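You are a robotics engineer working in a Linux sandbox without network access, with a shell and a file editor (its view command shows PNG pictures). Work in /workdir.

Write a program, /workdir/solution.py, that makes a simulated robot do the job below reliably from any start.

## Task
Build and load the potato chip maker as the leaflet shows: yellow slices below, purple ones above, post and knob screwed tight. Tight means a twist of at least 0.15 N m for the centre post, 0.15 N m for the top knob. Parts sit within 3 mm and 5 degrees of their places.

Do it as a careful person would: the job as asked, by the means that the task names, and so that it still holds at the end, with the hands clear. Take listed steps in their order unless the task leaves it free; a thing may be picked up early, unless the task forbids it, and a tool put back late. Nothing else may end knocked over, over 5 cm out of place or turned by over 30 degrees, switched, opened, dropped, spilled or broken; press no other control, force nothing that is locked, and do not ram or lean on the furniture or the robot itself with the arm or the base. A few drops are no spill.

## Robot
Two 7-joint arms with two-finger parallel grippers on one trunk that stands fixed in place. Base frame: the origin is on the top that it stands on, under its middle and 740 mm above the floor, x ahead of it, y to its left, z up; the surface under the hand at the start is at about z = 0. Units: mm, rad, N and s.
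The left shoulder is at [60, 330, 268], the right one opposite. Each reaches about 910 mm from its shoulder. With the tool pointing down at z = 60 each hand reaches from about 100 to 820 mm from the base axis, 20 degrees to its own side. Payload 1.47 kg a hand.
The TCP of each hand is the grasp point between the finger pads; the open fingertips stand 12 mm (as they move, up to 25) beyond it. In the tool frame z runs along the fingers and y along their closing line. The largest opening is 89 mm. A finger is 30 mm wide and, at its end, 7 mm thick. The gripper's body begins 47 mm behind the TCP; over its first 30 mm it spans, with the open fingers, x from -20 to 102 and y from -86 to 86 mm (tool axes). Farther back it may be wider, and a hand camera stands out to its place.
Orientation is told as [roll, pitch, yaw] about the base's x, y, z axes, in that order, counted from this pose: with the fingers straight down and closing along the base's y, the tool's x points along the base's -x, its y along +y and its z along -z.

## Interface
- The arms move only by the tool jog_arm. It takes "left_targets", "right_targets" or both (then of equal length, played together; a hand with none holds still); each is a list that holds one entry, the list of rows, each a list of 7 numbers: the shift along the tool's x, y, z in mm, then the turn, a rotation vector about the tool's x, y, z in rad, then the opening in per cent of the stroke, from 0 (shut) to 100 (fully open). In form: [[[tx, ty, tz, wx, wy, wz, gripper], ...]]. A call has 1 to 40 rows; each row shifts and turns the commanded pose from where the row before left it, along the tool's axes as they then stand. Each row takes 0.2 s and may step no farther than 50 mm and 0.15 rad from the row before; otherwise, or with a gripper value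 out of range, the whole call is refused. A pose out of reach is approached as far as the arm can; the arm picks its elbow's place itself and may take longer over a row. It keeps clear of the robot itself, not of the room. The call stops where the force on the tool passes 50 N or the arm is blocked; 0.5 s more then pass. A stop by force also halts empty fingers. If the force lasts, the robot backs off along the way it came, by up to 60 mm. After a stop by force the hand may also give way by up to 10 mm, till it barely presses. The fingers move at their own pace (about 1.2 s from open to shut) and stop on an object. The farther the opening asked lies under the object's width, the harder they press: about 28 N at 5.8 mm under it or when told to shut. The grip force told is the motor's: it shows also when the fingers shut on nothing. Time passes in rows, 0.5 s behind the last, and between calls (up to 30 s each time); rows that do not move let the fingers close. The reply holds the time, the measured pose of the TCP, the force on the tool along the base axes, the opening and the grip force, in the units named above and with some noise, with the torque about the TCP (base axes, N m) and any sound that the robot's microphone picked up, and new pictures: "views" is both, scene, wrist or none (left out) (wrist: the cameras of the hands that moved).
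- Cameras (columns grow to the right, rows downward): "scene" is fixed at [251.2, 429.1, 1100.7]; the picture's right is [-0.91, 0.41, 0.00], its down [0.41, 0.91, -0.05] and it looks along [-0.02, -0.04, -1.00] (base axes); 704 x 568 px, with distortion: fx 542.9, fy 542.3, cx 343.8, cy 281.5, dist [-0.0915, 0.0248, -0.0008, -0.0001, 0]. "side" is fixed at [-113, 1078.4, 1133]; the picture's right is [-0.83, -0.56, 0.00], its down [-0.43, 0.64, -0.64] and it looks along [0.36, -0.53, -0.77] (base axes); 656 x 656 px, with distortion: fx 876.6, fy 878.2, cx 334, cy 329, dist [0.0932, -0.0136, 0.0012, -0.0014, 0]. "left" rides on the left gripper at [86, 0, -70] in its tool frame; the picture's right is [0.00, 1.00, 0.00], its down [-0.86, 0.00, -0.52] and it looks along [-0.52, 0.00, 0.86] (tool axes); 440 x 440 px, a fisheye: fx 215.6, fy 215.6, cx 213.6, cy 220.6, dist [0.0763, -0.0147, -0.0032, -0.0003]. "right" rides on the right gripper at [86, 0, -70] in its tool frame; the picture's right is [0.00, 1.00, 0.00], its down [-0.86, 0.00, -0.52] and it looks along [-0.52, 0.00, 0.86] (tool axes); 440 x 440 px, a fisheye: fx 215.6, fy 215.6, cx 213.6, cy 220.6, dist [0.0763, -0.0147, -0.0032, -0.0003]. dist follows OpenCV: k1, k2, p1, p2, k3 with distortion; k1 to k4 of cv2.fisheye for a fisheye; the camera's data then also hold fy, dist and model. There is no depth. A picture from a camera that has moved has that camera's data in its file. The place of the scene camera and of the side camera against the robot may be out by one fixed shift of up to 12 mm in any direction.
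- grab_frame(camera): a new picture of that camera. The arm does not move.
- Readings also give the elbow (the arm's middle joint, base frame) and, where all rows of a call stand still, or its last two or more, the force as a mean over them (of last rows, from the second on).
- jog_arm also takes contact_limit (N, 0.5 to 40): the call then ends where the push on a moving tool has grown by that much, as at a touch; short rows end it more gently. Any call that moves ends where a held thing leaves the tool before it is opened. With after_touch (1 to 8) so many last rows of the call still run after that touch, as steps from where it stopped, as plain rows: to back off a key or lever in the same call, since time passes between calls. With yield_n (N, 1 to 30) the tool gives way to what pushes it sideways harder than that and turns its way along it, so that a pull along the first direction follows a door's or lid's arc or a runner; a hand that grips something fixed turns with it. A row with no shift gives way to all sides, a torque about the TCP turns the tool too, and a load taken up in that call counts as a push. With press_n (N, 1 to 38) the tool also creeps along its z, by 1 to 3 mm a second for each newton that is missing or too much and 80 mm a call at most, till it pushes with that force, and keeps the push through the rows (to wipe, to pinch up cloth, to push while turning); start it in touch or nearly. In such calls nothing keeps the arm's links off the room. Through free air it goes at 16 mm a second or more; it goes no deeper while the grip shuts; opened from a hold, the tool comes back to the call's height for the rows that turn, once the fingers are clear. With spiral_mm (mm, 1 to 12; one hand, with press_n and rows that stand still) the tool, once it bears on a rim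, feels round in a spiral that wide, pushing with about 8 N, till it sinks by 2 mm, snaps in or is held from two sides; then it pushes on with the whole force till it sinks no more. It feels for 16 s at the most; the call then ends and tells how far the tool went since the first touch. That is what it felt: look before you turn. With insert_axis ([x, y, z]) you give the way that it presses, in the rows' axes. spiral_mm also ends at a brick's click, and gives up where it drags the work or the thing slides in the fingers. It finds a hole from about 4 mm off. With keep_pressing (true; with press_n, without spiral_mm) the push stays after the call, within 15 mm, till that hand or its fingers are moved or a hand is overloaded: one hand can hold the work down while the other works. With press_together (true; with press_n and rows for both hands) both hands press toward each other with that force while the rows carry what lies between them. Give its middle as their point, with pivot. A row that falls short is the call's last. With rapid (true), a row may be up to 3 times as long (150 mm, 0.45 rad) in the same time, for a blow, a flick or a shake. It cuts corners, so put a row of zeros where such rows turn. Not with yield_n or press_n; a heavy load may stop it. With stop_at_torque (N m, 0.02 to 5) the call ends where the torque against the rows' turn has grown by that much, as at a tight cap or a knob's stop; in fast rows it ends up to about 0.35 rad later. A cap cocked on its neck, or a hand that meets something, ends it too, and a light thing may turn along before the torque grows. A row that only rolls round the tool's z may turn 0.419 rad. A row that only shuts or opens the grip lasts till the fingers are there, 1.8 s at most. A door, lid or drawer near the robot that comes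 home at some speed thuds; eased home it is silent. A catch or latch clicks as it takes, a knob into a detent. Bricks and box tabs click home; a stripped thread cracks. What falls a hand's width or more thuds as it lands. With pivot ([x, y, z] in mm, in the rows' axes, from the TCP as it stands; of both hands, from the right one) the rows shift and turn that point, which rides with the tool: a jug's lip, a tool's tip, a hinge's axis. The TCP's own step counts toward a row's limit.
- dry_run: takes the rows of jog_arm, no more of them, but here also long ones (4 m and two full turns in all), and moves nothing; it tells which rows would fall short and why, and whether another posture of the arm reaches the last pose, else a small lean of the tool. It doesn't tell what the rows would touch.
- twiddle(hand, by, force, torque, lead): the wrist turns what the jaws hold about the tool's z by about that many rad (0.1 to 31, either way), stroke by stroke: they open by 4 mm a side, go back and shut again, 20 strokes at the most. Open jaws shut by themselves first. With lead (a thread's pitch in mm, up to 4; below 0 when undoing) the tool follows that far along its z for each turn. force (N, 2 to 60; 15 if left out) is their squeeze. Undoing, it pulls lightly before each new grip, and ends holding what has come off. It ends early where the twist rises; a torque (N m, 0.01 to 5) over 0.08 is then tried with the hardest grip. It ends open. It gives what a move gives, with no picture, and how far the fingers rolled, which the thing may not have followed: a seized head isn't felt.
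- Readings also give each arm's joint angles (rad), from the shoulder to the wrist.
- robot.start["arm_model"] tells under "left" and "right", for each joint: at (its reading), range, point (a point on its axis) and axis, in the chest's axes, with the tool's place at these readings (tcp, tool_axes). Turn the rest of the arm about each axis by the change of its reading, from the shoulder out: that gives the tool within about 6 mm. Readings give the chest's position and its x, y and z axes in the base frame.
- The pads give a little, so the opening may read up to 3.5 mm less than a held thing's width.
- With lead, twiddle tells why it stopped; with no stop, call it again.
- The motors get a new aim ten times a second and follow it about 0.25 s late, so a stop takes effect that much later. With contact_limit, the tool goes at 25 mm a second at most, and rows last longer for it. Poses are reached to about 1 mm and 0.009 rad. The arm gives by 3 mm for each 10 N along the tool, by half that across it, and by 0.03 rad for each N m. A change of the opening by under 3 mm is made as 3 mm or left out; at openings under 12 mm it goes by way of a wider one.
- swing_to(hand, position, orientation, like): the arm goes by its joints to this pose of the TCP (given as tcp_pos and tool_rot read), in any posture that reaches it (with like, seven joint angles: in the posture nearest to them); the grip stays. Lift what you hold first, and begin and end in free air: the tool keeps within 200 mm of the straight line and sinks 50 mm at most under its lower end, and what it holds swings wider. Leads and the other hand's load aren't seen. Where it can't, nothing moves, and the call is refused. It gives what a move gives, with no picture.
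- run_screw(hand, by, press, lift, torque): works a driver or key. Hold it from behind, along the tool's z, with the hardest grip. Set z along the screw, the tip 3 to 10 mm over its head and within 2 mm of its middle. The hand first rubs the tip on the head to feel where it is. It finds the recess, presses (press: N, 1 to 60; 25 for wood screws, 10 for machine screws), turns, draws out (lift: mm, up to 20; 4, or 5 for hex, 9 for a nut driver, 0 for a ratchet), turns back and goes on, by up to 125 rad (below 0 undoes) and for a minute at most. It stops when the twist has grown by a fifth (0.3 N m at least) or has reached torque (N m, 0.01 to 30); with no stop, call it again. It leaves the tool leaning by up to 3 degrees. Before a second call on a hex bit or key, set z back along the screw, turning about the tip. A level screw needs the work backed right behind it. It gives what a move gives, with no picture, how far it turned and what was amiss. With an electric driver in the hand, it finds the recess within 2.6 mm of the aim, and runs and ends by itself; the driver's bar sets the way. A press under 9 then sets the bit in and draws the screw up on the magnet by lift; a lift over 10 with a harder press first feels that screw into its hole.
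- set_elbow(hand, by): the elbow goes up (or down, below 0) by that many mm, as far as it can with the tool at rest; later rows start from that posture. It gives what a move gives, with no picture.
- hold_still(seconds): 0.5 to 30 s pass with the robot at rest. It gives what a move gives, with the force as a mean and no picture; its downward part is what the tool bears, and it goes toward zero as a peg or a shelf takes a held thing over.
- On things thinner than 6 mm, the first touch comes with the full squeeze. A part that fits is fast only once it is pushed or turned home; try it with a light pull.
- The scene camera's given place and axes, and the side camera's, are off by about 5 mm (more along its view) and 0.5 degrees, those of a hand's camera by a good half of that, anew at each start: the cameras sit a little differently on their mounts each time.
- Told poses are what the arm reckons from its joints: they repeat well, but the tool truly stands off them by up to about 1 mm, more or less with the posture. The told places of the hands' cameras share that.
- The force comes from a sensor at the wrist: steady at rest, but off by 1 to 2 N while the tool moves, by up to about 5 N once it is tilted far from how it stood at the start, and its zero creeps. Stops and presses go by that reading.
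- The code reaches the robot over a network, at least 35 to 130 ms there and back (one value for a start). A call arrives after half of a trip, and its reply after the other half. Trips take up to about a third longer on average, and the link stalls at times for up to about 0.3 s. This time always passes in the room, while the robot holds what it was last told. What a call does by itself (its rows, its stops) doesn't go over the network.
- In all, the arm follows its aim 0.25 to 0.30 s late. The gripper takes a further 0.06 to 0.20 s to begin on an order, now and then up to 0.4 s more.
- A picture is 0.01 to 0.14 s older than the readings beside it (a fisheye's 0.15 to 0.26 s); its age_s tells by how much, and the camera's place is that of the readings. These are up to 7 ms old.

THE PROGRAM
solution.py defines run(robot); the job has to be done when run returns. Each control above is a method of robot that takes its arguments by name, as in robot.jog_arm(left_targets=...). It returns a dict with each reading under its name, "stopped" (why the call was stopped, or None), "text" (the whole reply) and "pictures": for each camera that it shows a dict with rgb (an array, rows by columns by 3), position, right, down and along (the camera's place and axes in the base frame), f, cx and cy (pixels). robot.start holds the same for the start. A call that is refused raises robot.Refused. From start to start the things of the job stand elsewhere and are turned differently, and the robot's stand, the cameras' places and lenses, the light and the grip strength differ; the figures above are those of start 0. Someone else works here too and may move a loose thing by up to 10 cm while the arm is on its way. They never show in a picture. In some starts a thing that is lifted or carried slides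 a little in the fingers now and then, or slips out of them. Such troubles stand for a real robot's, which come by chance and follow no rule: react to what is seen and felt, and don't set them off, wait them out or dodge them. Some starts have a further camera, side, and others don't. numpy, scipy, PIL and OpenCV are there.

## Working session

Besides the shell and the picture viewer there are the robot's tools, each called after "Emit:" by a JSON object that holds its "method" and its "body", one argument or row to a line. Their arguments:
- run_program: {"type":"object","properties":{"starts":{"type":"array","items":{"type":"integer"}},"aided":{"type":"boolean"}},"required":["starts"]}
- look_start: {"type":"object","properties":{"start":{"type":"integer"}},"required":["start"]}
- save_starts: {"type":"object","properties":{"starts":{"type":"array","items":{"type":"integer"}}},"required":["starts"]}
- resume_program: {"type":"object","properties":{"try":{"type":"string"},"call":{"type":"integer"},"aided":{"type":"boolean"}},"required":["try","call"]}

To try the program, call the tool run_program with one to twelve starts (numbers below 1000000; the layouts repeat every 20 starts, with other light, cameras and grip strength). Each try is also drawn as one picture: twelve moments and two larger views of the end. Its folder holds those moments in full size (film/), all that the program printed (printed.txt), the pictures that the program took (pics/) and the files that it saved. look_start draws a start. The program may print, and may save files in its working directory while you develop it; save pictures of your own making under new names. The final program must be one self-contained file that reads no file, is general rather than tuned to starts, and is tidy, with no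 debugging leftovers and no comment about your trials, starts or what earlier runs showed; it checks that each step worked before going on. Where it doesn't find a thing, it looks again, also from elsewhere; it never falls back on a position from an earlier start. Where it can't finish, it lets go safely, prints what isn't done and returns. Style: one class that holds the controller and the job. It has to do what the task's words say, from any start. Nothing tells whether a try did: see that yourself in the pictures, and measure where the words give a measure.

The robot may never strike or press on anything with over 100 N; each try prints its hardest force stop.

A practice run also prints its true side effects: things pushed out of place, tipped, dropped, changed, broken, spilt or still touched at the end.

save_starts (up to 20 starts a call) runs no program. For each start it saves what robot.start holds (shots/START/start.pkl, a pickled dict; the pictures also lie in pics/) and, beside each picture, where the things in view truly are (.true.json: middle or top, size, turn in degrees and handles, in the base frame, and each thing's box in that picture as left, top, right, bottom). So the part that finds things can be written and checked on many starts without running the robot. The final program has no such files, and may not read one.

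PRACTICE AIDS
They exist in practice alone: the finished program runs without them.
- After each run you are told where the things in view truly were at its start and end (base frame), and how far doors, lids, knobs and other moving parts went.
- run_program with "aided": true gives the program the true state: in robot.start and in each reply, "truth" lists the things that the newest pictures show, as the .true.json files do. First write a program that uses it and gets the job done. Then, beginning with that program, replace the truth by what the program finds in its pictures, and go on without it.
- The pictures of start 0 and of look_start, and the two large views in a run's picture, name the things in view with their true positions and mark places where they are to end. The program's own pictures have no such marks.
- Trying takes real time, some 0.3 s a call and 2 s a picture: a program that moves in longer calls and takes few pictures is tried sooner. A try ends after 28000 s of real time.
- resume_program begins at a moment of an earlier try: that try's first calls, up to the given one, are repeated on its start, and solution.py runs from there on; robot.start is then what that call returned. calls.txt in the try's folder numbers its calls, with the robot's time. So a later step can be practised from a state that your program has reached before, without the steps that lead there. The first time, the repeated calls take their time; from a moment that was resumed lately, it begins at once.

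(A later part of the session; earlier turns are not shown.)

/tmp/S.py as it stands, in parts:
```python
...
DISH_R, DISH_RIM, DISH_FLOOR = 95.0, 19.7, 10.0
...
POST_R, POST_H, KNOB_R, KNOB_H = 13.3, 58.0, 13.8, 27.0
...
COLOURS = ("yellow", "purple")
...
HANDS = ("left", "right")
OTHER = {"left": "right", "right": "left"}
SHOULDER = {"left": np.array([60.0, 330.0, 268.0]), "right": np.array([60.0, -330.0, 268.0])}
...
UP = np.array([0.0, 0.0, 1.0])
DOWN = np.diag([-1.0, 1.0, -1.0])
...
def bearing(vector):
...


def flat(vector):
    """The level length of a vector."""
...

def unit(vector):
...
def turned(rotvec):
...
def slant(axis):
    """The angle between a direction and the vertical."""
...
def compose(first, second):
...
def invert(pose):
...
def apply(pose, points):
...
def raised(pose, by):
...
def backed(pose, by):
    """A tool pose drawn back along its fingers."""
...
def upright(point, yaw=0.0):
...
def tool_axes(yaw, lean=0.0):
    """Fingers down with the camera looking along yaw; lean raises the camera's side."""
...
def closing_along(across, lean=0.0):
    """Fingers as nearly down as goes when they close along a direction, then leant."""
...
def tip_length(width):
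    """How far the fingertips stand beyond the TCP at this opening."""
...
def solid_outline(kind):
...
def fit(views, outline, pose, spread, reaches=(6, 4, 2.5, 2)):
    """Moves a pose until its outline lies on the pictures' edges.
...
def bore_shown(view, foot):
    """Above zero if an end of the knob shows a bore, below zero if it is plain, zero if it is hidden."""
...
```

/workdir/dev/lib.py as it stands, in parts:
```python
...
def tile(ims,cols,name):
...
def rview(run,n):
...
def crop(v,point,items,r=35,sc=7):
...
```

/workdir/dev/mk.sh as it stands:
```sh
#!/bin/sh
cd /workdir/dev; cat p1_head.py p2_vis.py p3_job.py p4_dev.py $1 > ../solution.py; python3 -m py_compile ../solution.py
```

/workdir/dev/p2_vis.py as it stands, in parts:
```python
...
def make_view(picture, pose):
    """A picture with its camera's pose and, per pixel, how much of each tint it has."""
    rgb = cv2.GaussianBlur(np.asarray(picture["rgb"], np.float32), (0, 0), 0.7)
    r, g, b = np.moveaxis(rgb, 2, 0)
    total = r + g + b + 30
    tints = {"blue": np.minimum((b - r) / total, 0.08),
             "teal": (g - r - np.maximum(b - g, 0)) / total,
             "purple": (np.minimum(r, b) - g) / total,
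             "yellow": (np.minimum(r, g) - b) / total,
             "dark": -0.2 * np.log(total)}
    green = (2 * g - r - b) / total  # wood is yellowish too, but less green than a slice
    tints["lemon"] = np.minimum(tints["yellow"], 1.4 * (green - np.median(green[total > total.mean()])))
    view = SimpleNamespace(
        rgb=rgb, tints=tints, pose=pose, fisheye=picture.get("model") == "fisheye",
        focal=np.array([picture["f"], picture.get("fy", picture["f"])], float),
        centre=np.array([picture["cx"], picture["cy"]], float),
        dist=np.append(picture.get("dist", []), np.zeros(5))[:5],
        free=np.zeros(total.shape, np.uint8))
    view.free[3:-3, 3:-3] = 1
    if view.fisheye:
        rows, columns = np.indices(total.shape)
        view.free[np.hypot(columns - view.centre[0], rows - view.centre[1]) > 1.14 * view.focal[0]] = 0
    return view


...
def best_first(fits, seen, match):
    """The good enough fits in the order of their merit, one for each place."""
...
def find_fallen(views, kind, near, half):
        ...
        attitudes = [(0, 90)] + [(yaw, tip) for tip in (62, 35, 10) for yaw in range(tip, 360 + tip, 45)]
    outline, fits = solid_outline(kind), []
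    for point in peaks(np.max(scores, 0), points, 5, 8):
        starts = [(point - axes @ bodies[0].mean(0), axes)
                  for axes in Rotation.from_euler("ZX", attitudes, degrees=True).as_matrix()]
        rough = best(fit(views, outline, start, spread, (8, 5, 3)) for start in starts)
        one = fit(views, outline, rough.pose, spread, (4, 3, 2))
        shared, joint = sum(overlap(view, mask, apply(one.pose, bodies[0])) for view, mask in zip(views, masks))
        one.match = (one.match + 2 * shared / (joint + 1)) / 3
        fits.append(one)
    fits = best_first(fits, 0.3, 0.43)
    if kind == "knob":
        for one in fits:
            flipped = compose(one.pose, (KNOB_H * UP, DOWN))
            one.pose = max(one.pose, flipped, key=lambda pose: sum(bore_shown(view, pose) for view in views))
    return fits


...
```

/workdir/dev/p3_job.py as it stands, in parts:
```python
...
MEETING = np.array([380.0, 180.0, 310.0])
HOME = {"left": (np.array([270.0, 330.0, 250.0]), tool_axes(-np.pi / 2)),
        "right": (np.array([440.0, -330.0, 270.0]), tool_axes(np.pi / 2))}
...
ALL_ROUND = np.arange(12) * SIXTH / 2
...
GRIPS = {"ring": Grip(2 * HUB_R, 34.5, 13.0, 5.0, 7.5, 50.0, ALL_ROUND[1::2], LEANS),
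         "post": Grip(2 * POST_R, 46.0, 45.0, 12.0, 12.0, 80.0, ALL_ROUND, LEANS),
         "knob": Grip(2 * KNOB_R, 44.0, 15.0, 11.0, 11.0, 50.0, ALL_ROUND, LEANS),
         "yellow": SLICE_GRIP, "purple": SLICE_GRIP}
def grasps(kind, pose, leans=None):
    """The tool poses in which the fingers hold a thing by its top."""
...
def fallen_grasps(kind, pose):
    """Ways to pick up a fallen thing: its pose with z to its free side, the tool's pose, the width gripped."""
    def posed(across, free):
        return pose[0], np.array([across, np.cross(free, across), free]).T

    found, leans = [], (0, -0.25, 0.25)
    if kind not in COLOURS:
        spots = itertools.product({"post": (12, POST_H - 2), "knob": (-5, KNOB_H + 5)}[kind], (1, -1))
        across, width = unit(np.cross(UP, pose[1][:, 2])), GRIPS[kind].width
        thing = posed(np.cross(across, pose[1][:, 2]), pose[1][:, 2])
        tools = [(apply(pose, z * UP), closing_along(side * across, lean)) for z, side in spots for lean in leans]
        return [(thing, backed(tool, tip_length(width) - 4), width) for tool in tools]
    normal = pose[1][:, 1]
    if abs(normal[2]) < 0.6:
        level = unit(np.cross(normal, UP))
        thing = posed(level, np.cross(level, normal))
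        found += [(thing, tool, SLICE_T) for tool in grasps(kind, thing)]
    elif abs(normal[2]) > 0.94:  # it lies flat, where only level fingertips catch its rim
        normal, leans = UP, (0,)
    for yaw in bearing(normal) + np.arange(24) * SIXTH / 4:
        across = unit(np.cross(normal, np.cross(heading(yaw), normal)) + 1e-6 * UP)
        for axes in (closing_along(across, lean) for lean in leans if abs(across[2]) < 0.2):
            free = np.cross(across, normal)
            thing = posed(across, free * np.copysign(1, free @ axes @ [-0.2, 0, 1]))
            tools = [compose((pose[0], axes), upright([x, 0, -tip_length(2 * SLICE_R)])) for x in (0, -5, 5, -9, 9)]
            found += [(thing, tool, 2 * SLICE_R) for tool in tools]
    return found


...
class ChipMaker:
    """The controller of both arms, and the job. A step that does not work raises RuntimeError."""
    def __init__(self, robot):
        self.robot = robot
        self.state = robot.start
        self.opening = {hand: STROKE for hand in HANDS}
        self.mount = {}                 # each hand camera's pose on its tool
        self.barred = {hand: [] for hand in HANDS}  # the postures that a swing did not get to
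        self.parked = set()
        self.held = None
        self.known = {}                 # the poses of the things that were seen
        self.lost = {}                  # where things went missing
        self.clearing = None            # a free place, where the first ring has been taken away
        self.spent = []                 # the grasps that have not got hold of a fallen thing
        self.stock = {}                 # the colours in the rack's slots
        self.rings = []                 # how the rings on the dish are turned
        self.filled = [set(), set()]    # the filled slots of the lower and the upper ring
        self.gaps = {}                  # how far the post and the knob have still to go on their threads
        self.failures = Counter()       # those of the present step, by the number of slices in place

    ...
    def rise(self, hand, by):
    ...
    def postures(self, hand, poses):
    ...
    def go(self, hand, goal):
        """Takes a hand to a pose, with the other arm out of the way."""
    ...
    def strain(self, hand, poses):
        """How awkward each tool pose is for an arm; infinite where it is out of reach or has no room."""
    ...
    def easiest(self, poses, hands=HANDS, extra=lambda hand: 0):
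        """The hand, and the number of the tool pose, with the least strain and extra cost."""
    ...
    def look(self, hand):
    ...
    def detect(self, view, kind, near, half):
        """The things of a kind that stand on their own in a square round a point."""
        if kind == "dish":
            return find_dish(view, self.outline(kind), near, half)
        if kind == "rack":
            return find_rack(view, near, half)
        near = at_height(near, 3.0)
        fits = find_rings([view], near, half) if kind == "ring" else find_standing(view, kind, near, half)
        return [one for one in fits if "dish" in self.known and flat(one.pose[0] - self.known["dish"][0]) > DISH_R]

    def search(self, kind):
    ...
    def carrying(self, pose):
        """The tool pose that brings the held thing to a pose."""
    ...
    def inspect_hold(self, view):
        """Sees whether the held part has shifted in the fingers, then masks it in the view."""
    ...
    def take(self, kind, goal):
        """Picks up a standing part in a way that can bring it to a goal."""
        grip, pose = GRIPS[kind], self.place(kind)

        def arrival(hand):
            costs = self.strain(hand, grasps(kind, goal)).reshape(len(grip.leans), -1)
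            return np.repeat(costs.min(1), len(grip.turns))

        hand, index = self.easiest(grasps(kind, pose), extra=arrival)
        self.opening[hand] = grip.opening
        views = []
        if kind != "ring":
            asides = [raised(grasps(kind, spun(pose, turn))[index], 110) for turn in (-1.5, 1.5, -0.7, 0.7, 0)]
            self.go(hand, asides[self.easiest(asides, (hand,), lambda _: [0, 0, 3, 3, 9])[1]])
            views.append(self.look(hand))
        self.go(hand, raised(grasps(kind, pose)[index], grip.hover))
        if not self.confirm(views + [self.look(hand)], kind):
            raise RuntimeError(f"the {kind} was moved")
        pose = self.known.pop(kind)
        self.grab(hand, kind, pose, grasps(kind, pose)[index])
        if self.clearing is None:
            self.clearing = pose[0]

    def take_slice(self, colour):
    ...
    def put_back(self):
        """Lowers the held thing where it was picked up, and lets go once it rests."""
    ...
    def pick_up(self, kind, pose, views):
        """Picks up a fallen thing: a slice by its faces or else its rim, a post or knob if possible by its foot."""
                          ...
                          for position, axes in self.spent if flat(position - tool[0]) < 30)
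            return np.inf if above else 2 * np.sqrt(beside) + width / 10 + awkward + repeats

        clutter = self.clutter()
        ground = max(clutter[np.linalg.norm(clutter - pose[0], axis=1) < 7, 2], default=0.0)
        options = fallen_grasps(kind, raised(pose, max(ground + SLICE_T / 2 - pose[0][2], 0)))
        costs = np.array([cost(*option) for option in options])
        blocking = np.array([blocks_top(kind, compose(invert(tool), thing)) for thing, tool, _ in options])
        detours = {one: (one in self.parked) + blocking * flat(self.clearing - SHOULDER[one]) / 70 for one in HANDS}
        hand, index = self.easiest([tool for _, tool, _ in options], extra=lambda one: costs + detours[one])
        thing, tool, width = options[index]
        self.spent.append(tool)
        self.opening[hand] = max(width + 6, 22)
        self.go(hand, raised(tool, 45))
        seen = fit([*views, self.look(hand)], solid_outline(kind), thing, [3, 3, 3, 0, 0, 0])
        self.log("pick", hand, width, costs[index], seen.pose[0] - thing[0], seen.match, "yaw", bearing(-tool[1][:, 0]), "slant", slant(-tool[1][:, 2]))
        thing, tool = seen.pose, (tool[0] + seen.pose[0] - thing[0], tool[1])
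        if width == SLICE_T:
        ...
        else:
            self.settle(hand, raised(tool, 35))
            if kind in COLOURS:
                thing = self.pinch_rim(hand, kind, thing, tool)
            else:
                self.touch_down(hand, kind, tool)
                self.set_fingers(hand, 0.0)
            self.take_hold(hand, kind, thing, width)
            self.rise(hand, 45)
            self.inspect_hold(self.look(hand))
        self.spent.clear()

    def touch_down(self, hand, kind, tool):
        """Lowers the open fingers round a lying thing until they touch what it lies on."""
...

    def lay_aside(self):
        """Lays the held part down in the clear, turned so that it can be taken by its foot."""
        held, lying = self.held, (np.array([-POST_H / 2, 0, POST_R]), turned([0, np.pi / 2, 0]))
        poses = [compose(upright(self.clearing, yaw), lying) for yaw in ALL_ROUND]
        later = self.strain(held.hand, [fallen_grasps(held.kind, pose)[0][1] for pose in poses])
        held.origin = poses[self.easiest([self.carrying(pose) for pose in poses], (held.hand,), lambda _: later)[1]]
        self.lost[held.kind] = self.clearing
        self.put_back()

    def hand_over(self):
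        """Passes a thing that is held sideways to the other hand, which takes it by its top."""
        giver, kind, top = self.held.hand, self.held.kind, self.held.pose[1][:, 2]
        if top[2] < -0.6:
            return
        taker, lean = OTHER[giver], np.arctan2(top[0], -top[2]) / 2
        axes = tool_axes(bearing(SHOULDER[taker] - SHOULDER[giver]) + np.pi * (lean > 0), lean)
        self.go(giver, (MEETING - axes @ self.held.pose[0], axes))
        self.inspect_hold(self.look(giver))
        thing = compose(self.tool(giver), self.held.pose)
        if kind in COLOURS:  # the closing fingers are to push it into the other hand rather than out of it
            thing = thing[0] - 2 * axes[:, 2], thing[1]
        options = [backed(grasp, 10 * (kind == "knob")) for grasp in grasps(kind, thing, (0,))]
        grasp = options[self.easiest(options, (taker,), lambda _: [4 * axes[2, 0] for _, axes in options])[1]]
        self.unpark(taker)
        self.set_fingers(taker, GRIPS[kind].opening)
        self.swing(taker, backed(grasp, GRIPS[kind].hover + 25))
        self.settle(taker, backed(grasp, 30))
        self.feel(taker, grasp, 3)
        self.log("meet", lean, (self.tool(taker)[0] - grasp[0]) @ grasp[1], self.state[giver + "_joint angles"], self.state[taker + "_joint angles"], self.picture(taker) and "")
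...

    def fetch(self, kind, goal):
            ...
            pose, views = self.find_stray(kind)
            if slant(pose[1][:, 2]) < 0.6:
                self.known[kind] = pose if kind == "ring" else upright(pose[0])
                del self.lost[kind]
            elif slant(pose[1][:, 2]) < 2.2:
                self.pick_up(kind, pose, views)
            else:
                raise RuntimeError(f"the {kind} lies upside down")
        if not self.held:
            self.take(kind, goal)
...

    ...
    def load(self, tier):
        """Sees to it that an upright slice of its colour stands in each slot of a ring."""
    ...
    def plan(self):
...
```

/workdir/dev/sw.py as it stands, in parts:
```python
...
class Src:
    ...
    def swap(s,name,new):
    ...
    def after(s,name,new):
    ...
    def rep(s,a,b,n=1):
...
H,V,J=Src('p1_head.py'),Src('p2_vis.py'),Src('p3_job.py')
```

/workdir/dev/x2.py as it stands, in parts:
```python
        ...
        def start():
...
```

```bash
cd /workdir/dev; grep "search" ../runs/062_start603/log.txt | sed 's/np.float32//g; s/array//g' | head -8; for r in 602 606 609 614 617; do grep -A3 "pick down" ../runs/062_start$r/log.txt | grep "in hand knob" | sed "s/^/$r /"; done > /tmp/k.txt; cat /tmp/k.txt; cat > t41.py <<'E'
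from lib import *
exec(open('p3_job.py').read())
ims=[]
for l in open('/tmp/k.txt'):
    r,n=l.split()[0],int(l.split()[1][1:]); v=rview('062_start'+r,n)
    th,tool,_=fallen_grasps('knob',(np.zeros(3),turned([0,np.pi/2,0])))[0]
    pose=compose(v.tool,compose(invert(raised(tool,-5)),th)); pose=fit([v],solid_outline('knob'),pose,[2,2,2,0,0,0]).pose
    print(r,bore_shown(v,pose)); ims.append(np.clip(crop(v,pose[0],[],45,3)*1.8,0,255).astype(np.uint8))
tile(ims,5,'a')
st=pickle.load(open('/workdir/shots/7/start.pkl','rb'))
for dy in (-120,350):
  j=ChipMaker(SimpleNamespace(start=st)); j.known['dish']=upright([338,dy,0])
  for giver in HANDS:
    for ang in (-90,-166,-179,179,166):
        top=np.array([np.sin(np.radians(ang)),0,-np.cos(np.radians(ang))]); hp=(np.array([0,0,16.]),np.array([np.cross([0,1,0],top),[0,1,0],top]).T)
        taker,lean=OTHER[giver],np.radians(ang)/2
        axes=tool_axes(bearing(SHOULDER[taker]-SHOULDER[giver])+np.pi*(lean>0),lean); g=(MEETING-axes@hp[0],axes)
        o=[backed(x,10) for x in grasps('knob',compose(g,hp),(0,))]; s=j.strain(taker,o)+[4*a[2,0] for _,a in o]; i=np.argmin(s)
        print(dy,giver,ang,j.strain(giver,[g]),j.postures(giver,[g])[0],s[i].round(1),o[i][1][:,0],j.postures(taker,[o[i]])[0],j.postures(taker,[backed(o[i],75)])[0][3])
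E
python3 t41.py
```

```text
[7 14.6] search dish [(([284.9, 330.7,  -1.9]), 1.0, 0.89)]
[7 14.6] search ring [(([ 180.3, -162. ,    2.6]), 1.0, 0.95), (([329.3, -68.9,   3.5]), 1.0, 0.91)]
[7 14.6] search post [(([ 347.1, -199. ,    3. ]), 1.0, 0.99)]
[7 14.6] search knob [(([ 347. , -200.2,    3. ]), 1.0, 0.82)]
[83 142.7] search ring [(([328.7, -67.3,   2.8]), 1.0, 0.82)]
[83 142.7] search post [(([ 346. , -194.1,    3. ]), 1.0, 0.97)]
[214 363.9] search knob [(([164. , -30.9,   3. ]), 1.0, 1.0)]
602 [252 419.8] in hand knob [ 0.1 -0.  -0.6] [ 0.  -0.7  0. ] 0.61 1.0
602 [255 423.8] in hand knob [ 0.4 -0.  -1. ] [ 0. -1. -0.] 0.6 1.0
609 [239 407.1] in hand knob [-0.3 -0.1 -0. ] [ 0.   0.2 -0. ] 0.58 0.98
609 [242 413.3] in hand knob [-0.2 -0.1 -0.2] [0. 0. 0.] 0.57 0.96
617 [217 360.7] in hand knob [-0.4  0.   0.1] [-0.  -0.1 -0. ] 0.68 0.97
617 [220 365.2] in hand knob [ 0.   0.  -0.5] [-0.  -0.8  0. ] 0.68 0.95
602 -0.06175491094589233
602 -0.05361166477203369
609 0.12476751327514649
609 0.22664150714874268
617 0.05746224641799927
617 0.1458103370666504
-120 left -90 [5.04] [-0.08 -0.53  0.    2.42  0.8   1.4   1.28] 2.6 [-0.   -0.71 -0.71] [ 0.86 -0.05  0.    2.04  0.82  0.68  1.9 ] 2.053777627342052
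-120 left -166 [8.82] [-0.37 -0.25  0.    2.55  1.23  1.76  0.79] 4.8 [-0.   -0.12 -0.99] [ 0.72 -0.03  0.    2.31  1.99  0.96  0.78] 2.463751809306239
-120 left -179 [9.47] [-0.39 -0.17  0.    2.56  1.27  1.83  0.72] 5.5 [-0.   -0.01 -1.  ] [0.69 0.01 0.   2.34 2.09 1.1  0.66] 2.499362774148295
-120 left 179 [10.55] [-0.39 -0.17  0.    2.56  1.27  1.83 -2.43] 5.5 [-0.   -0.01 -1.  ] [0.69 0.01 0.   2.34 2.09 1.1  0.66] 2.4993627741482958
-120 left 166 [9.8] [-0.37 -0.25  0.    2.55  1.23  1.76 -2.35] 4.8 [-0.   -0.12 -0.99] [ 0.72 -0.03  0.    2.31  1.99  0.96  0.78] 2.4637518093062383
-120 right -90 [5.42] [0.89 0.   0.   2.02 0.85 0.63 1.88] 2.2 [ 0.    0.71 -0.71] [-0.15 -0.52  0.    2.37  0.78  1.47  1.27] 2.1797293289379307
-120 right -166 [8.81] [0.76 0.02 0.   2.25 2.03 0.93 0.76] 4.8 [ 0.    0.12 -0.99] [-0.45 -0.22  0.    2.51  1.18  1.82  0.78] 2.3586191583716323
-120 right -179 [9.46] [0.74 0.06 0.   2.28 2.13 1.06 0.65] 5.5 [ 0.    0.01 -1.  ] [-0.46 -0.14  0.    2.52  1.22  1.88  0.7 ] 2.373864385252524
-120 right 179 [10.61] [ 0.74  0.06  0.    2.28  2.13  1.06 -2.49] 5.5 [ 0.    0.01 -1.  ] [-0.46 -0.14  0.    2.52  1.22  1.88  0.7 ] 2.3738643852525234
-120 right 166 [9.83] [ 0.76  0.02  0.    2.25  2.03  0.93 -2.38] 4.8 [ 0.    0.12 -0.99] [-0.45 -0.22  0.    2.51  1.18  1.82  0.78] 2.3586191583716323
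350 left -90 [5.04] [-0.08 -0.53  0.    2.42  0.8   1.4   1.28] 2.6 [-0.   -0.71 -0.71] [ 0.86 -0.05  0.    2.04  0.82  0.68  1.9 ] 2.053777627342052
350 left -166 [8.82] [-0.37 -0.25  0.    2.55  1.23  1.76  0.79] 4.8 [-0.   -0.12 -0.99] [ 0.72 -0.03  0.    2.31  1.99  0.96  0.78] 2.463751809306239
350 left -179 [9.47] [-0.39 -0.17  0.    2.56  1.27  1.83  0.72] 5.5 [-0.   -0.01 -1.  ] [0.69 0.01 0.   2.34 2.09 1.1  0.66] 2.499362774148295
350 left 179 [10.55] [-0.39 -0.17  0.    2.56  1.27  1.83 -2.43] 5.5 [-0.   -0.01 -1.  ] [0.69 0.01 0.   2.34 2.09 1.1  0.66] 2.4993627741482958
350 left 166 [9.8] [-0.37 -0.25  0.    2.55  1.23  1.76 -2.35] 4.8 [-0.   -0.12 -0.99] [ 0.72 -0.03  0.    2.31  1.99  0.96  0.78] 2.4637518093062383
350 right -90 [5.42] [0.89 0.   0.   2.02 0.85 0.63 1.88] 2.2 [ 0.    0.71 -0.71] [-0.15 -0.52  0.    2.37  0.78  1.47  1.27] 2.1797293289379307
350 right -166 [8.81] [0.76 0.02 0.   2.25 2.03 0.93 0.76] 4.8 [ 0.    0.12 -0.99] [-0.45 -0.22  0.    2.51  1.18  1.82  0.78] 2.3586191583716323
350 right -179 [9.46] [0.74 0.06 0.   2.28 2.13 1.06 0.65] 5.5 [ 0.    0.01 -1.  ] [-0.46 -0.14  0.    2.52  1.22  1.88  0.7 ] 2.373864385252524
350 right 179 [10.61] [ 0.74  0.06  0.    2.28  2.13  1.06 -2.49] 5.5 [ 0.    0.01 -1.  ] [-0.46 -0.14  0.    2.52  1.22  1.88  0.7 ] 2.3738643852525234
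350 right 166 [9.83] [ 0.76  0.02  0.    2.25  2.03  0.93 -2.38] 4.8 [ 0.    0.12 -0.99] [-0.45 -0.22  0.    2.51  1.18  1.82  0.78] 2.3586191583716323
```

View /workdir/v/a.png

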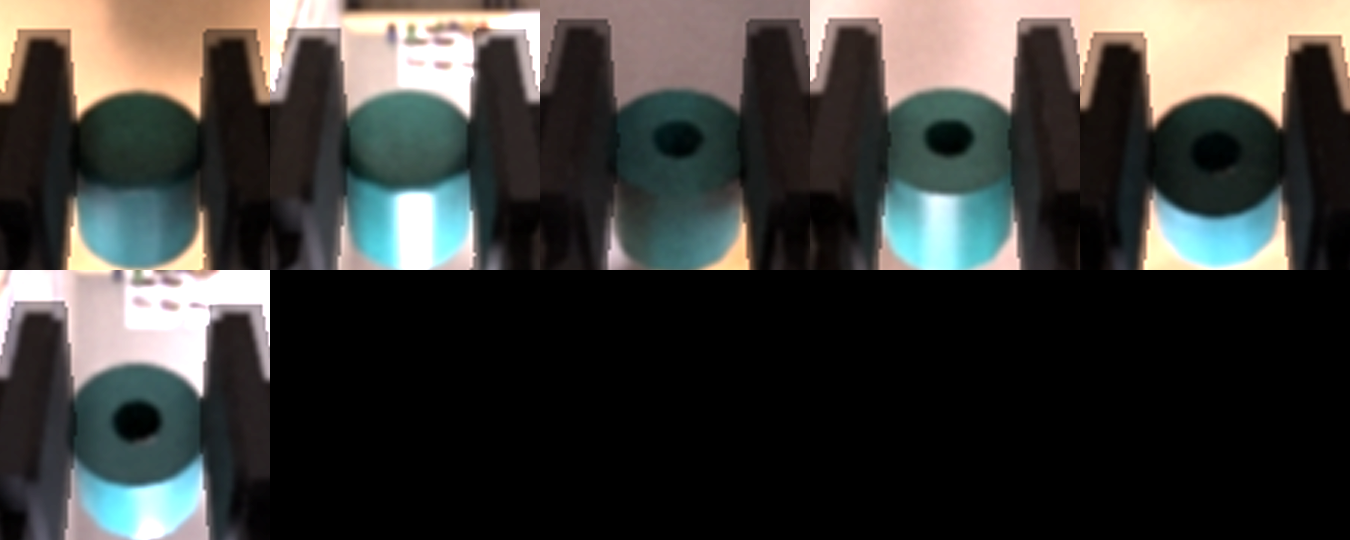

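```bash
cd /workdir/dev; cp p2_vis.py p2_v8.bak; cat > ed9.py <<'E'
from sw import *
V.rep('''        one.match = (one.match + 2 * shared / (joint + 1)) / 3
        fits.append(one)
    fits = best_first(fits, 0.3, 0.43)
    if kind == "knob":
        for one in fits:
            flipped = compose(one.pose, (KNOB_H * UP, DOWN))
            one.pose = max(one.pose, flipped, key=lambda pose: sum(bore_shown(view, pose) for view in views))
    return fits
''','''        one.match = (one.match + 2 * shared / (joint + 1)) / 3
        one.pose = right_way_round(views, kind, one.pose)
        fits.append(one)
    return best_first(fits, 0.3, 0.43)
''')
V.after('bore_shown','''
def right_way_round(views, kind, pose):
    """A thing's pose, turned end for end if it is the knob and its bore shows at the other end."""
    if kind != "knob":
        return pose
    flipped = compose(pose, (KNOB_H * UP, turned([np.pi, 0, 0])))
    return max(pose, flipped, key=lambda foot: sum(bore_shown(view, foot) for view in views))
''')
J.rep('''            self.rise(hand, 45)
            self.inspect_hold(self.look(hand))
''','''            self.rise(hand, 45)
            view, tool = self.look(hand), self.tool(hand)
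            self.held.pose = compose(invert(tool), right_way_round([view], kind, compose(tool, self.held.pose)))
            self.inspect_hold(view)
''')
J.rep('''    if kind not in COLOURS:
        spots = itertools.product({"post": (12, POST_H - 2), "knob": (-5, KNOB_H + 5)}[kind], (1, -1))
        across, width = unit(np.cross(UP, pose[1][:, 2])), GRIPS[kind].width
        thing = posed(np.cross(across, pose[1][:, 2]), pose[1][:, 2])
        tools = [(apply(pose, z * UP), closing_along(side * across, lean)) for z, side in spots for lean in leans]
        return [(thing, backed(tool, tip_length(width) - 4), width) for tool in tools]
''','''    if kind not in COLOURS:
        width, top = GRIPS[kind].width, pose[1][:, 2]
        if top[2] < -0.8:
            thing, tools = pose, [(pose[0], tool_axes(yaw, lean)) for yaw in ALL_ROUND for lean in leans]
        else:
            spots = itertools.product({"post": (12, POST_H - 2), "knob": (-5, KNOB_H + 5)}[kind], (1, -1))
            across = unit(np.cross(UP, top))
            thing = posed(np.cross(across, top), top)
            tools = [(apply(pose, z * UP), closing_along(side * across, lean)) for z, side in spots for lean in leans]
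        return [(thing, backed(tool, tip_length(width) - 4), width) for tool in tools]
''')
J.rep('''            elif slant(pose[1][:, 2]) < 2.2:
                self.pick_up(kind, pose, views)
            else:
                raise RuntimeError(f"the {kind} lies upside down")
''','''            else:
                self.pick_up(kind, pose, views)
''')
J.rep('''        """Passes a thing that is held sideways to the other hand, which takes it by its top."""
''','''        """Passes a thing that is held sideways or upside down to the other hand, which takes it by its top."""
''')
J.rep('''        self.go(giver, (MEETING - axes @ self.held.pose[0], axes))
''','''        if flat(self.tool(giver)[0] - MEETING) > 400:
            self.go(giver, HOME[giver])
        self.go(giver, (MEETING - axes @ self.held.pose[0], axes))
''')
J.rep('''        self.clearing = None            # a free place, where the first ring has been taken away
''','''        self.clearings = []             # the free places, where parts have been taken away
''')
J.rep('''        if self.clearing is None:
            self.clearing = pose[0]
''','''        if flat(pose[0] - goal[0]) > 2 * DISH_R:
            self.clearings.append(pose[0])
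''')
J.rep('''        detours = {one: (one in self.parked) + blocking * flat(self.clearing - SHOULDER[one]) / 70 for one in HANDS}
''','''        detours = {one: (one in self.parked) + blocking * flat(self.clearings[0] - SHOULDER[one]) / 70 for one in HANDS}
''')
J.swap('lay_aside','''
    def lay_aside(self):
        """Lays the held part down in the clear, turned so that it can be taken by its foot."""
        held, lying = self.held, (np.array([-POST_H / 2, 0, POST_R]), turned([0, np.pi / 2, 0]))
        poses = [compose(upright(place, yaw), lying) for place in self.clearings for yaw in ALL_ROUND]
        costs = self.strain(held.hand, [fallen_grasps(held.kind, pose)[0][1] for pose in poses])
        costs += 3 * (np.arange(len(poses)) // len(ALL_ROUND))
        held.origin = poses[self.easiest([self.carrying(pose) for pose in poses], (held.hand,), lambda _: costs)[1]]
        self.lost[held.kind] = held.origin[0]
        self.put_back()
''')
J.rep('''        return [one for one in fits if "dish" in self.known and flat(one.pose[0] - self.known["dish"][0]) > DISH_R]
''','''        if kind == "knob" and "post" in self.known:
            fits = [one for one in fits if flat(one.pose[0] - self.known["post"][0]) > POST_H]
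        return [one for one in fits if "dish" in self.known and flat(one.pose[0] - self.known["dish"][0]) > DISH_R]
''')
E
python3 ed9.py; sed -n '/def pick_up/,/def touch_down/p' p3_job.py | grep -v self.log
```

```text
    def pick_up(self, kind, pose, views):
        """Picks up a fallen thing: a slice by its faces or else its rim, a post or knob if possible by its foot."""
        def cost(thing, tool, width):
            above, beside = (in_the_way(raised(tool, by), max(width + 6, 22), clutter) for by in (30, 2))
            awkward = 2 * (thing[1][:, 2] @ tool[1][:, 0] > 0.3)
            repeats = sum(np.interp(tool[1][:, 0] @ axes[:, 0], [0, 0.97, 1], [0, 2, 6])
                          for position, axes in self.spent if flat(position - tool[0]) < 30)
            return np.inf if above else 2 * np.sqrt(beside) + width / 10 + awkward + repeats

        clutter = self.clutter()
        ground = max(clutter[np.linalg.norm(clutter - pose[0], axis=1) < 7, 2], default=0.0)
        options = fallen_grasps(kind, raised(pose, max(ground + SLICE_T / 2 - pose[0][2], 0)))
        costs = np.array([cost(*option) for option in options])
        blocking = np.array([blocks_top(kind, compose(invert(tool), thing)) for thing, tool, _ in options])
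        detours = {one: (one in self.parked) + blocking * flat(self.clearings[0] - SHOULDER[one]) / 70 for one in HANDS}
        hand, index = self.easiest([tool for _, tool, _ in options], extra=lambda one: costs + detours[one])
        thing, tool, width = options[index]
        self.spent.append(tool)
        self.opening[hand] = max(width + 6, 22)
        self.go(hand, raised(tool, 45))
        seen = fit([*views, self.look(hand)], solid_outline(kind), thing, [3, 3, 3, 0, 0, 0])
        thing, tool = seen.pose, (tool[0] + seen.pose[0] - thing[0], tool[1])
        if width == SLICE_T:
            self.grab(hand, kind, thing, tool)
        else:
            self.settle(hand, raised(tool, 35))
            if kind in COLOURS:
                thing = self.pinch_rim(hand, kind, thing, tool)
            else:
                self.touch_down(hand, kind, tool)
                self.set_fingers(hand, 0.0)
            self.take_hold(hand, kind, thing, width)
            self.rise(hand, 45)
            view, tool = self.look(hand), self.tool(hand)
            self.held.pose = compose(invert(tool), right_way_round([view], kind, compose(tool, self.held.pose)))
            self.inspect_hold(view)
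        self.spent.clear()

    def touch_down(self, hand, kind, tool):
```

```bash
cd /workdir/dev; python3 - <<'E'
from sw import *
J.rep('''        if flat(pose[0] - goal[0]) > 2 * DISH_R:
            self.clearings.append(pose[0])
''','''        self.clearings.append(pose[0])
''')
J.rep("            if slant(pose[1][:, 2]) < 0.6:","            if kind == \"ring\" or slant(pose[1][:, 2]) < 0.6:")
E
cat >> _h3.py <<'E'
    old=job.screw_on; st=job.straddle
    class Done(Exception): pass
    def straddle(hand,kind,yaw):
        r=st(hand,kind,yaw)
        if kind=='knob': raise Done
        return r
    def screw_on(kind):
        with suppress(Done): old(kind)
    job.straddle=straddle; p2=[(a,screw_on if b.__name__=='screw_on' else b,c) for a,b,c in job.plan()]; job.plan=lambda:p2
E
./mk.sh _h3.py
```

```text
(no output)
```

Emit:
{"method": "run_program", "body": {
  "starts": [600,602,606,611,607,613],
  "aided": true
}}

```text
start 600: the program ran to its end; ended at 376 s after 229 calls; force stops 0; side effects: none; picture: runs/063_start600/film.png
truly, at the start (base frame, mm): drip dish middle [322.0, 311.0, 21.0], turned 58.0 degrees; slotted ring middle [239.0, -54.0, 13.0], turned -89.0 degrees; yellow potato slice middle [214.0, 578.0, 28.0], turned -93.0 degrees; yellow potato slice middle [258.0, 576.0, 28.0], turned -93.0 degrees; yellow potato slice middle [302.0, 574.0, 28.0], turned -93.0 degrees; yellow potato slice middle [346.0, 571.0, 28.0], turned -93.0 degrees; yellow potato slice middle [390.0, 569.0, 28.0], turned -93.0 degrees; yellow potato slice middle [434.0, 566.0, 28.0], turned -93.0 degrees; slotted ring middle [389.0, 37.0, 13.0], turned -89.0 degrees; purple potato slice middle [218.0, 658.0, 28.0], turned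 -93.0 degrees; purple potato slice middle [262.0, 656.0, 28.0], turned -93.0 degrees; purple potato slice middle [306.0, 653.0, 28.0], turned -93.0 degrees; purple potato slice middle [350.0, 651.0, 28.0], turned -93.0 degrees; purple potato slice middle [394.0, 649.0, 28.0], turned -93.0 degrees; purple potato slice middle [438.0, 646.0, 28.0], turned -93.0 degrees; centre post middle [405.0, -93.0, 49.0], turned 91.0 degrees
truly, at the end (base frame, mm): drip dish middle [322.0, 310.0, 21.0], turned 59.0 degrees; slotted ring middle [322.0, 310.0, 19.0], turned -33.0 degrees; yellow potato slice middle [214.0, 578.0, 28.0], turned -93.0 degrees; yellow potato slice middle [258.0, 576.0, 28.0], turned -93.0 degrees; yellow potato slice middle [302.0, 574.0, 28.0], turned -93.0 degrees; yellow potato slice middle [346.0, 571.0, 28.0], turned -93.0 degrees; yellow potato slice middle [390.0, 569.0, 28.0], turned -93.0 degrees; yellow potato slice middle [434.0, 566.0, 28.0], turned -93.0 degrees; slotted ring middle [322.0, 311.0, 95.0], turned -30.0 degrees; purple potato slice middle [218.0, 658.0, 28.0], turned -93.0 degrees; purple potato slice middle [262.0, 656.0, 28.0], turned -93.0 degrees; purple potato slice middle [306.0, 653.0, 28.0], turned -93.0 degrees; purple potato slice middle [350.0, 651.0, 28.0], turned -93.0 degrees; purple potato slice middle [394.0, 649.0, 28.0], turned -93.0 degrees; purple potato slice middle [438.0, 646.0, 28.0], turned -93.0 degrees; centre post middle [322.0, 310.0, 72.0], turned 138.0 degrees
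Setback: the post slipped out of the fingers.
Setback: the knob slipped out of the fingers.

start 602: the program ran to its end; ended at 431 s after 273 calls; force stops 0; side effects: none; picture: runs/063_start602/film.png
truly, at the start (base frame, mm): drip dish middle [326.0, -33.0, 21.0], turned -166.0 degrees; slotted ring middle [243.0, -446.0, 13.0], turned -79.0 degrees; yellow potato slice middle [217.0, 248.0, 28.0], turned -85.0 degrees; yellow potato slice middle [261.0, 252.0, 28.0], turned -85.0 degrees; yellow potato slice middle [305.0, 256.0, 28.0], turned -85.0 degrees; yellow potato slice middle [349.0, 259.0, 28.0], turned -85.0 degrees; yellow potato slice middle [393.0, 263.0, 28.0], turned -85.0 degrees; yellow potato slice middle [437.0, 267.0, 28.0], turned -85.0 degrees; slotted ring middle [373.0, -329.0, 13.0], turned -79.0 degrees; purple potato slice middle [211.0, 328.0, 28.0], turned -85.0 degrees; purple potato slice middle [254.0, 332.0, 28.0], turned -85.0 degrees; purple potato slice middle [298.0, 335.0, 28.0], turned -85.0 degrees; purple potato slice middle [342.0, 339.0, 28.0], turned -85.0 degrees; purple potato slice middle [386.0, 343.0, 28.0], turned -85.0 degrees; purple potato slice middle [430.0, 346.0, 28.0], turned -85.0 degrees; centre post middle [412.0, -453.0, 49.0], turned 101.0 degrees
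truly, at the end (base frame, mm): drip dish middle [326.0, -33.0, 21.0], turned -165.0 degrees; slotted ring middle [326.0, -32.0, 19.0], turned 38.0 degrees; yellow potato slice middle [217.0, 248.0, 28.0], turned -85.0 degrees; yellow potato slice middle [261.0, 252.0, 28.0], turned -85.0 degrees; yellow potato slice middle [305.0, 256.0, 28.0], turned -85.0 degrees; yellow potato slice middle [349.0, 259.0, 28.0], turned -85.0 degrees; yellow potato slice middle [393.0, 263.0, 28.0], turned -85.0 degrees; yellow potato slice middle [437.0, 267.0, 28.0], turned -85.0 degrees; slotted ring middle [327.0, -33.0, 95.0], turned -20.0 degrees; purple potato slice middle [211.0, 328.0, 28.0], turned -85.0 degrees; purple potato slice middle [254.0, 332.0, 28.0], turned -85.0 degrees; purple potato slice middle [298.0, 335.0, 28.0], turned -85.0 degrees; purple potato slice middle [342.0, 339.0, 28.0], turned -85.0 degrees; purple potato slice middle [386.0, 343.0, 28.0], turned -85.0 degrees; purple potato slice middle [430.0, 346.0, 28.0], turned -85.0 degrees; centre post middle [326.0, -33.0, 72.0], turned -177.0 degrees
Setback: the post slipped out of the fingers.
Setback: the knob slipped out of the fingers.
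Setback: it found no way there; nothing moved.
Setback: it found no way there; nothing moved.
Setback: it found no way there; nothing moved.
Setback: it found no way there; nothing moved.
Setback: it found no way there; nothing moved.
Setback: it found no way there; nothing moved.
Setback: it found no way there; nothing moved.
Setback: it found no way there; nothing moved.
Not done: screwing the top knob tight.

start 606: the program ran to its end; ended at 454 s after 277 calls; force stops 0; side effects: none; picture: runs/063_start606/film.png
truly, at the start (base frame, mm): drip dish middle [289.0, -122.0, 21.0], turned 165.0 degrees; slotted ring middle [158.0, -586.0, 13.0], turned -104.0 degrees; yellow potato slice middle [190.0, 77.0, 28.0], turned -92.0 degrees; yellow potato slice middle [234.0, 75.0, 28.0], turned -92.0 degrees; yellow potato slice middle [278.0, 74.0, 28.0], turned -92.0 degrees; yellow potato slice middle [322.0, 73.0, 28.0], turned -92.0 degrees; yellow potato slice middle [366.0, 72.0, 28.0], turned -92.0 degrees; yellow potato slice middle [410.0, 71.0, 28.0], turned -92.0 degrees; slotted ring middle [325.0, -535.0, 13.0], turned -104.0 degrees; purple potato slice middle [192.0, 157.0, 28.0], turned -92.0 degrees; purple potato slice middle [236.0, 155.0, 28.0], turned -92.0 degrees; purple potato slice middle [280.0, 154.0, 28.0], turned -92.0 degrees; purple potato slice middle [324.0, 153.0, 28.0], turned -92.0 degrees; purple potato slice middle [368.0, 152.0, 28.0], turned -92.0 degrees; purple potato slice middle [412.0, 151.0, 28.0], turned -92.0 degrees; centre post middle [308.0, -665.0, 49.0], turned 76.0 degrees
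truly, at the end (base frame, mm): drip dish middle [288.0, -122.0, 21.0], turned 167.0 degrees; slotted ring middle [288.0, -121.0, 19.0], turned 29.0 degrees; yellow potato slice middle [190.0, 77.0, 28.0], turned -92.0 degrees; yellow potato slice middle [234.0, 75.0, 28.0], turned -92.0 degrees; yellow potato slice middle [278.0, 74.0, 28.0], turned -92.0 degrees; yellow potato slice middle [322.0, 73.0, 28.0], turned -92.0 degrees; yellow potato slice middle [366.0, 72.0, 28.0], turned -92.0 degrees; yellow potato slice middle [410.0, 71.0, 28.0], turned -92.0 degrees; slotted ring middle [288.0, -121.0, 95.0], turned -29.0 degrees; purple potato slice middle [192.0, 157.0, 28.0], turned -92.0 degrees; purple potato slice middle [236.0, 155.0, 28.0], turned -92.0 degrees; purple potato slice middle [280.0, 154.0, 28.0], turned -92.0 degrees; purple potato slice middle [324.0, 153.0, 28.0], turned -92.0 degrees; purple potato slice middle [368.0, 152.0, 28.0], turned -92.0 degrees; purple potato slice middle [412.0, 151.0, 28.0], turned -92.0 degrees; centre post middle [288.0, -122.0, 72.0], turned 15.0 degrees
Setback: the post slipped out of the fingers.
Setback: the knob slipped out of the fingers.

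start 611: the program ran to its end; ended at 865 s after 481 calls; force stops 0; side effects: none; picture: runs/063_start611/film.png
truly, at the start (base frame, mm): drip dish middle [340.0, 137.0, 21.0], turned 78.0 degrees; slotted ring middle [234.0, -412.0, 13.0], turned -87.0 degrees; yellow potato slice middle [226.0, 325.0, 28.0], turned -88.0 degrees; yellow potato slice middle [270.0, 326.0, 28.0], turned -88.0 degrees; yellow potato slice middle [313.0, 328.0, 28.0], turned -88.0 degrees; yellow potato slice middle [357.0, 329.0, 28.0], turned -88.0 degrees; yellow potato slice middle [401.0, 331.0, 28.0], turned -88.0 degrees; yellow potato slice middle [445.0, 332.0, 28.0], turned -88.0 degrees; slotted ring middle [380.0, -316.0, 13.0], turned -87.0 degrees; purple potato slice middle [223.0, 405.0, 28.0], turned -88.0 degrees; purple potato slice middle [267.0, 406.0, 28.0], turned -88.0 degrees; purple potato slice middle [311.0, 407.0, 28.0], turned -88.0 degrees; purple potato slice middle [355.0, 409.0, 28.0], turned -88.0 degrees; purple potato slice middle [399.0, 410.0, 28.0], turned -88.0 degrees; purple potato slice middle [443.0, 412.0, 28.0], turned -88.0 degrees; centre post middle [401.0, -445.0, 49.0], turned 93.0 degrees
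truly, at the end (base frame, mm): drip dish middle [339.0, 137.0, 21.0], turned 78.0 degrees; slotted ring middle [340.0, 137.0, 19.0], turned -4.0 degrees; yellow potato slice middle [226.0, 325.0, 28.0], turned -88.0 degrees; yellow potato slice middle [270.0, 326.0, 28.0], turned -88.0 degrees; yellow potato slice middle [313.0, 328.0, 28.0], turned -88.0 degrees; yellow potato slice middle [357.0, 329.0, 28.0], turned -88.0 degrees; yellow potato slice middle [401.0, 331.0, 28.0], turned -88.0 degrees; yellow potato slice middle [445.0, 332.0, 28.0], turned -88.0 degrees; slotted ring middle [339.0, 137.0, 95.0], turned -1.0 degrees; purple potato slice middle [223.0, 405.0, 28.0], turned -88.0 degrees; purple potato slice middle [267.0, 406.0, 28.0], turned -88.0 degrees; purple potato slice middle [311.0, 407.0, 28.0], turned -88.0 degrees; purple potato slice middle [355.0, 409.0, 28.0], turned -88.0 degrees; purple potato slice middle [399.0, 410.0, 28.0], turned -88.0 degrees; purple potato slice middle [443.0, 412.0, 28.0], turned -88.0 degrees; centre post middle [339.0, 137.0, 73.0], turned 106.0 degrees
Setback: the post slipped out of the fingers.
Setback: the fingers met something on their way round the post.
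Setback: the post had to be laid aside for a better grip.
Setback: the post slipped out of the fingers.
Setback: the post had to be laid aside for a better grip.
Setback: the knob slipped out of the fingers.
Setback: the fingers met something on their way round the knob.
Setback: the fingers met something on their way round the knob.
Setback: the knob had to be laid aside for a better grip.

start 607: the program ran to its end; ended at 504 s after 305 calls; force stops 0; side effects: none; picture: runs/063_start607/film.png
truly, at the start (base frame, mm): drip dish middle [338.0, -75.0, 21.0], turned -14.0 degrees; slotted ring middle [259.0, -514.0, 13.0], turned -85.0 degrees; yellow potato slice middle [215.0, 209.0, 28.0], turned -83.0 degrees; yellow potato slice middle [259.0, 215.0, 28.0], turned -83.0 degrees; yellow potato slice middle [302.0, 220.0, 28.0], turned -83.0 degrees; yellow potato slice middle [346.0, 225.0, 28.0], turned -83.0 degrees; yellow potato slice middle [390.0, 231.0, 28.0], turned -83.0 degrees; yellow potato slice middle [433.0, 236.0, 28.0], turned -83.0 degrees; slotted ring middle [401.0, -412.0, 13.0], turned -85.0 degrees; purple potato slice middle [205.0, 288.0, 28.0], turned -83.0 degrees; purple potato slice middle [249.0, 294.0, 28.0], turned -83.0 degrees; purple potato slice middle [292.0, 299.0, 28.0], turned -83.0 degrees; purple potato slice middle [336.0, 305.0, 28.0], turned -83.0 degrees; purple potato slice middle [380.0, 310.0, 28.0], turned -83.0 degrees; purple potato slice middle [423.0, 316.0, 28.0], turned -83.0 degrees; centre post middle [427.0, -540.0, 49.0], turned 95.0 degrees
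truly, at the end (base frame, mm): drip dish middle [338.0, -75.0, 21.0], turned -14.0 degrees; slotted ring middle [338.0, -74.0, 95.0], turned 37.0 degrees; yellow potato slice middle [215.0, 209.0, 28.0], turned -83.0 degrees; yellow potato slice middle [259.0, 215.0, 28.0], turned -83.0 degrees; yellow potato slice middle [302.0, 220.0, 28.0], turned -83.0 degrees; yellow potato slice middle [346.0, 225.0, 28.0], turned -83.0 degrees; yellow potato slice middle [390.0, 231.0, 28.0], turned -83.0 degrees; yellow potato slice middle [433.0, 236.0, 28.0], turned -83.0 degrees; slotted ring middle [339.0, -75.0, 19.0], turned -26.0 degrees; purple potato slice middle [205.0, 288.0, 28.0], turned -83.0 degrees; purple potato slice middle [249.0, 294.0, 28.0], turned -83.0 degrees; purple potato slice middle [292.0, 299.0, 28.0], turned -83.0 degrees; purple potato slice middle [336.0, 305.0, 28.0], turned -83.0 degrees; purple potato slice middle [380.0, 310.0, 28.0], turned -83.0 degrees; purple potato slice middle [423.0, 316.0, 28.0], turned -83.0 degrees; top knob middle [338.0, -75.0, 125.0], turned 132.0 degrees
Setback: the post slipped out of the fingers.
Setback: the knob slipped out of the fingers.

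start 613: the program ran to its end; ended at 603 s after 353 calls; force stops 0; side effects: none; picture: runs/063_start613/film.png
truly, at the start (base frame, mm): drip dish middle [332.0, 117.0, 21.0], turned -17.0 degrees; slotted ring middle [226.0, -305.0, 13.0], turned -91.0 degrees; yellow potato slice middle [230.0, 372.0, 28.0], turned -75.0 degrees; yellow potato slice middle [273.0, 384.0, 28.0], turned -75.0 degrees; yellow potato slice middle [315.0, 395.0, 28.0], turned -75.0 degrees; yellow potato slice middle [358.0, 406.0, 28.0], turned -75.0 degrees; yellow potato slice middle [400.0, 418.0, 28.0], turned -75.0 degrees; yellow potato slice middle [443.0, 429.0, 28.0], turned -75.0 degrees; slotted ring middle [378.0, -218.0, 13.0], turned -91.0 degrees; purple potato slice middle [210.0, 450.0, 28.0], turned -75.0 degrees; purple potato slice middle [252.0, 461.0, 28.0], turned -75.0 degrees; purple potato slice middle [295.0, 472.0, 28.0], turned -75.0 degrees; purple potato slice middle [337.0, 484.0, 28.0], turned -75.0 degrees; purple potato slice middle [380.0, 495.0, 28.0], turned -75.0 degrees; purple potato slice middle [422.0, 506.0, 28.0], turned -75.0 degrees; centre post middle [390.0, -348.0, 49.0], turned 89.0 degrees
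truly, at the end (base frame, mm): drip dish middle [332.0, 116.0, 21.0], turned -18.0 degrees; slotted ring middle [333.0, 116.0, 19.0], turned -67.0 degrees; yellow potato slice middle [230.0, 372.0, 28.0], turned -75.0 degrees; yellow potato slice middle [273.0, 384.0, 28.0], turned -75.0 degrees; yellow potato slice middle [315.0, 395.0, 28.0], turned -75.0 degrees; yellow potato slice middle [358.0, 406.0, 28.0], turned -75.0 degrees; yellow potato slice middle [400.0, 418.0, 28.0], turned -75.0 degrees; yellow potato slice middle [443.0, 429.0, 28.0], turned -75.0 degrees; slotted ring middle [332.0, 116.0, 95.0], turned -62.0 degrees; purple potato slice middle [210.0, 450.0, 28.0], turned -75.0 degrees; purple potato slice middle [252.0, 461.0, 28.0], turned -75.0 degrees; purple potato slice middle [295.0, 472.0, 28.0], turned -75.0 degrees; purple potato slice middle [337.0, 484.0, 28.0], turned -75.0 degrees; purple potato slice middle [380.0, 495.0, 28.0], turned -75.0 degrees; purple potato slice middle [422.0, 506.0, 28.0], turned -75.0 degrees; centre post middle [332.0, 116.0, 73.0], turned 131.0 degrees
Setback: the post slipped out of the fingers.
Setback: the upper ring has turned on its stud.
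Setback: the knob slipped out of the fingers.
Setback: the knob had to be laid aside for a better grip.
```

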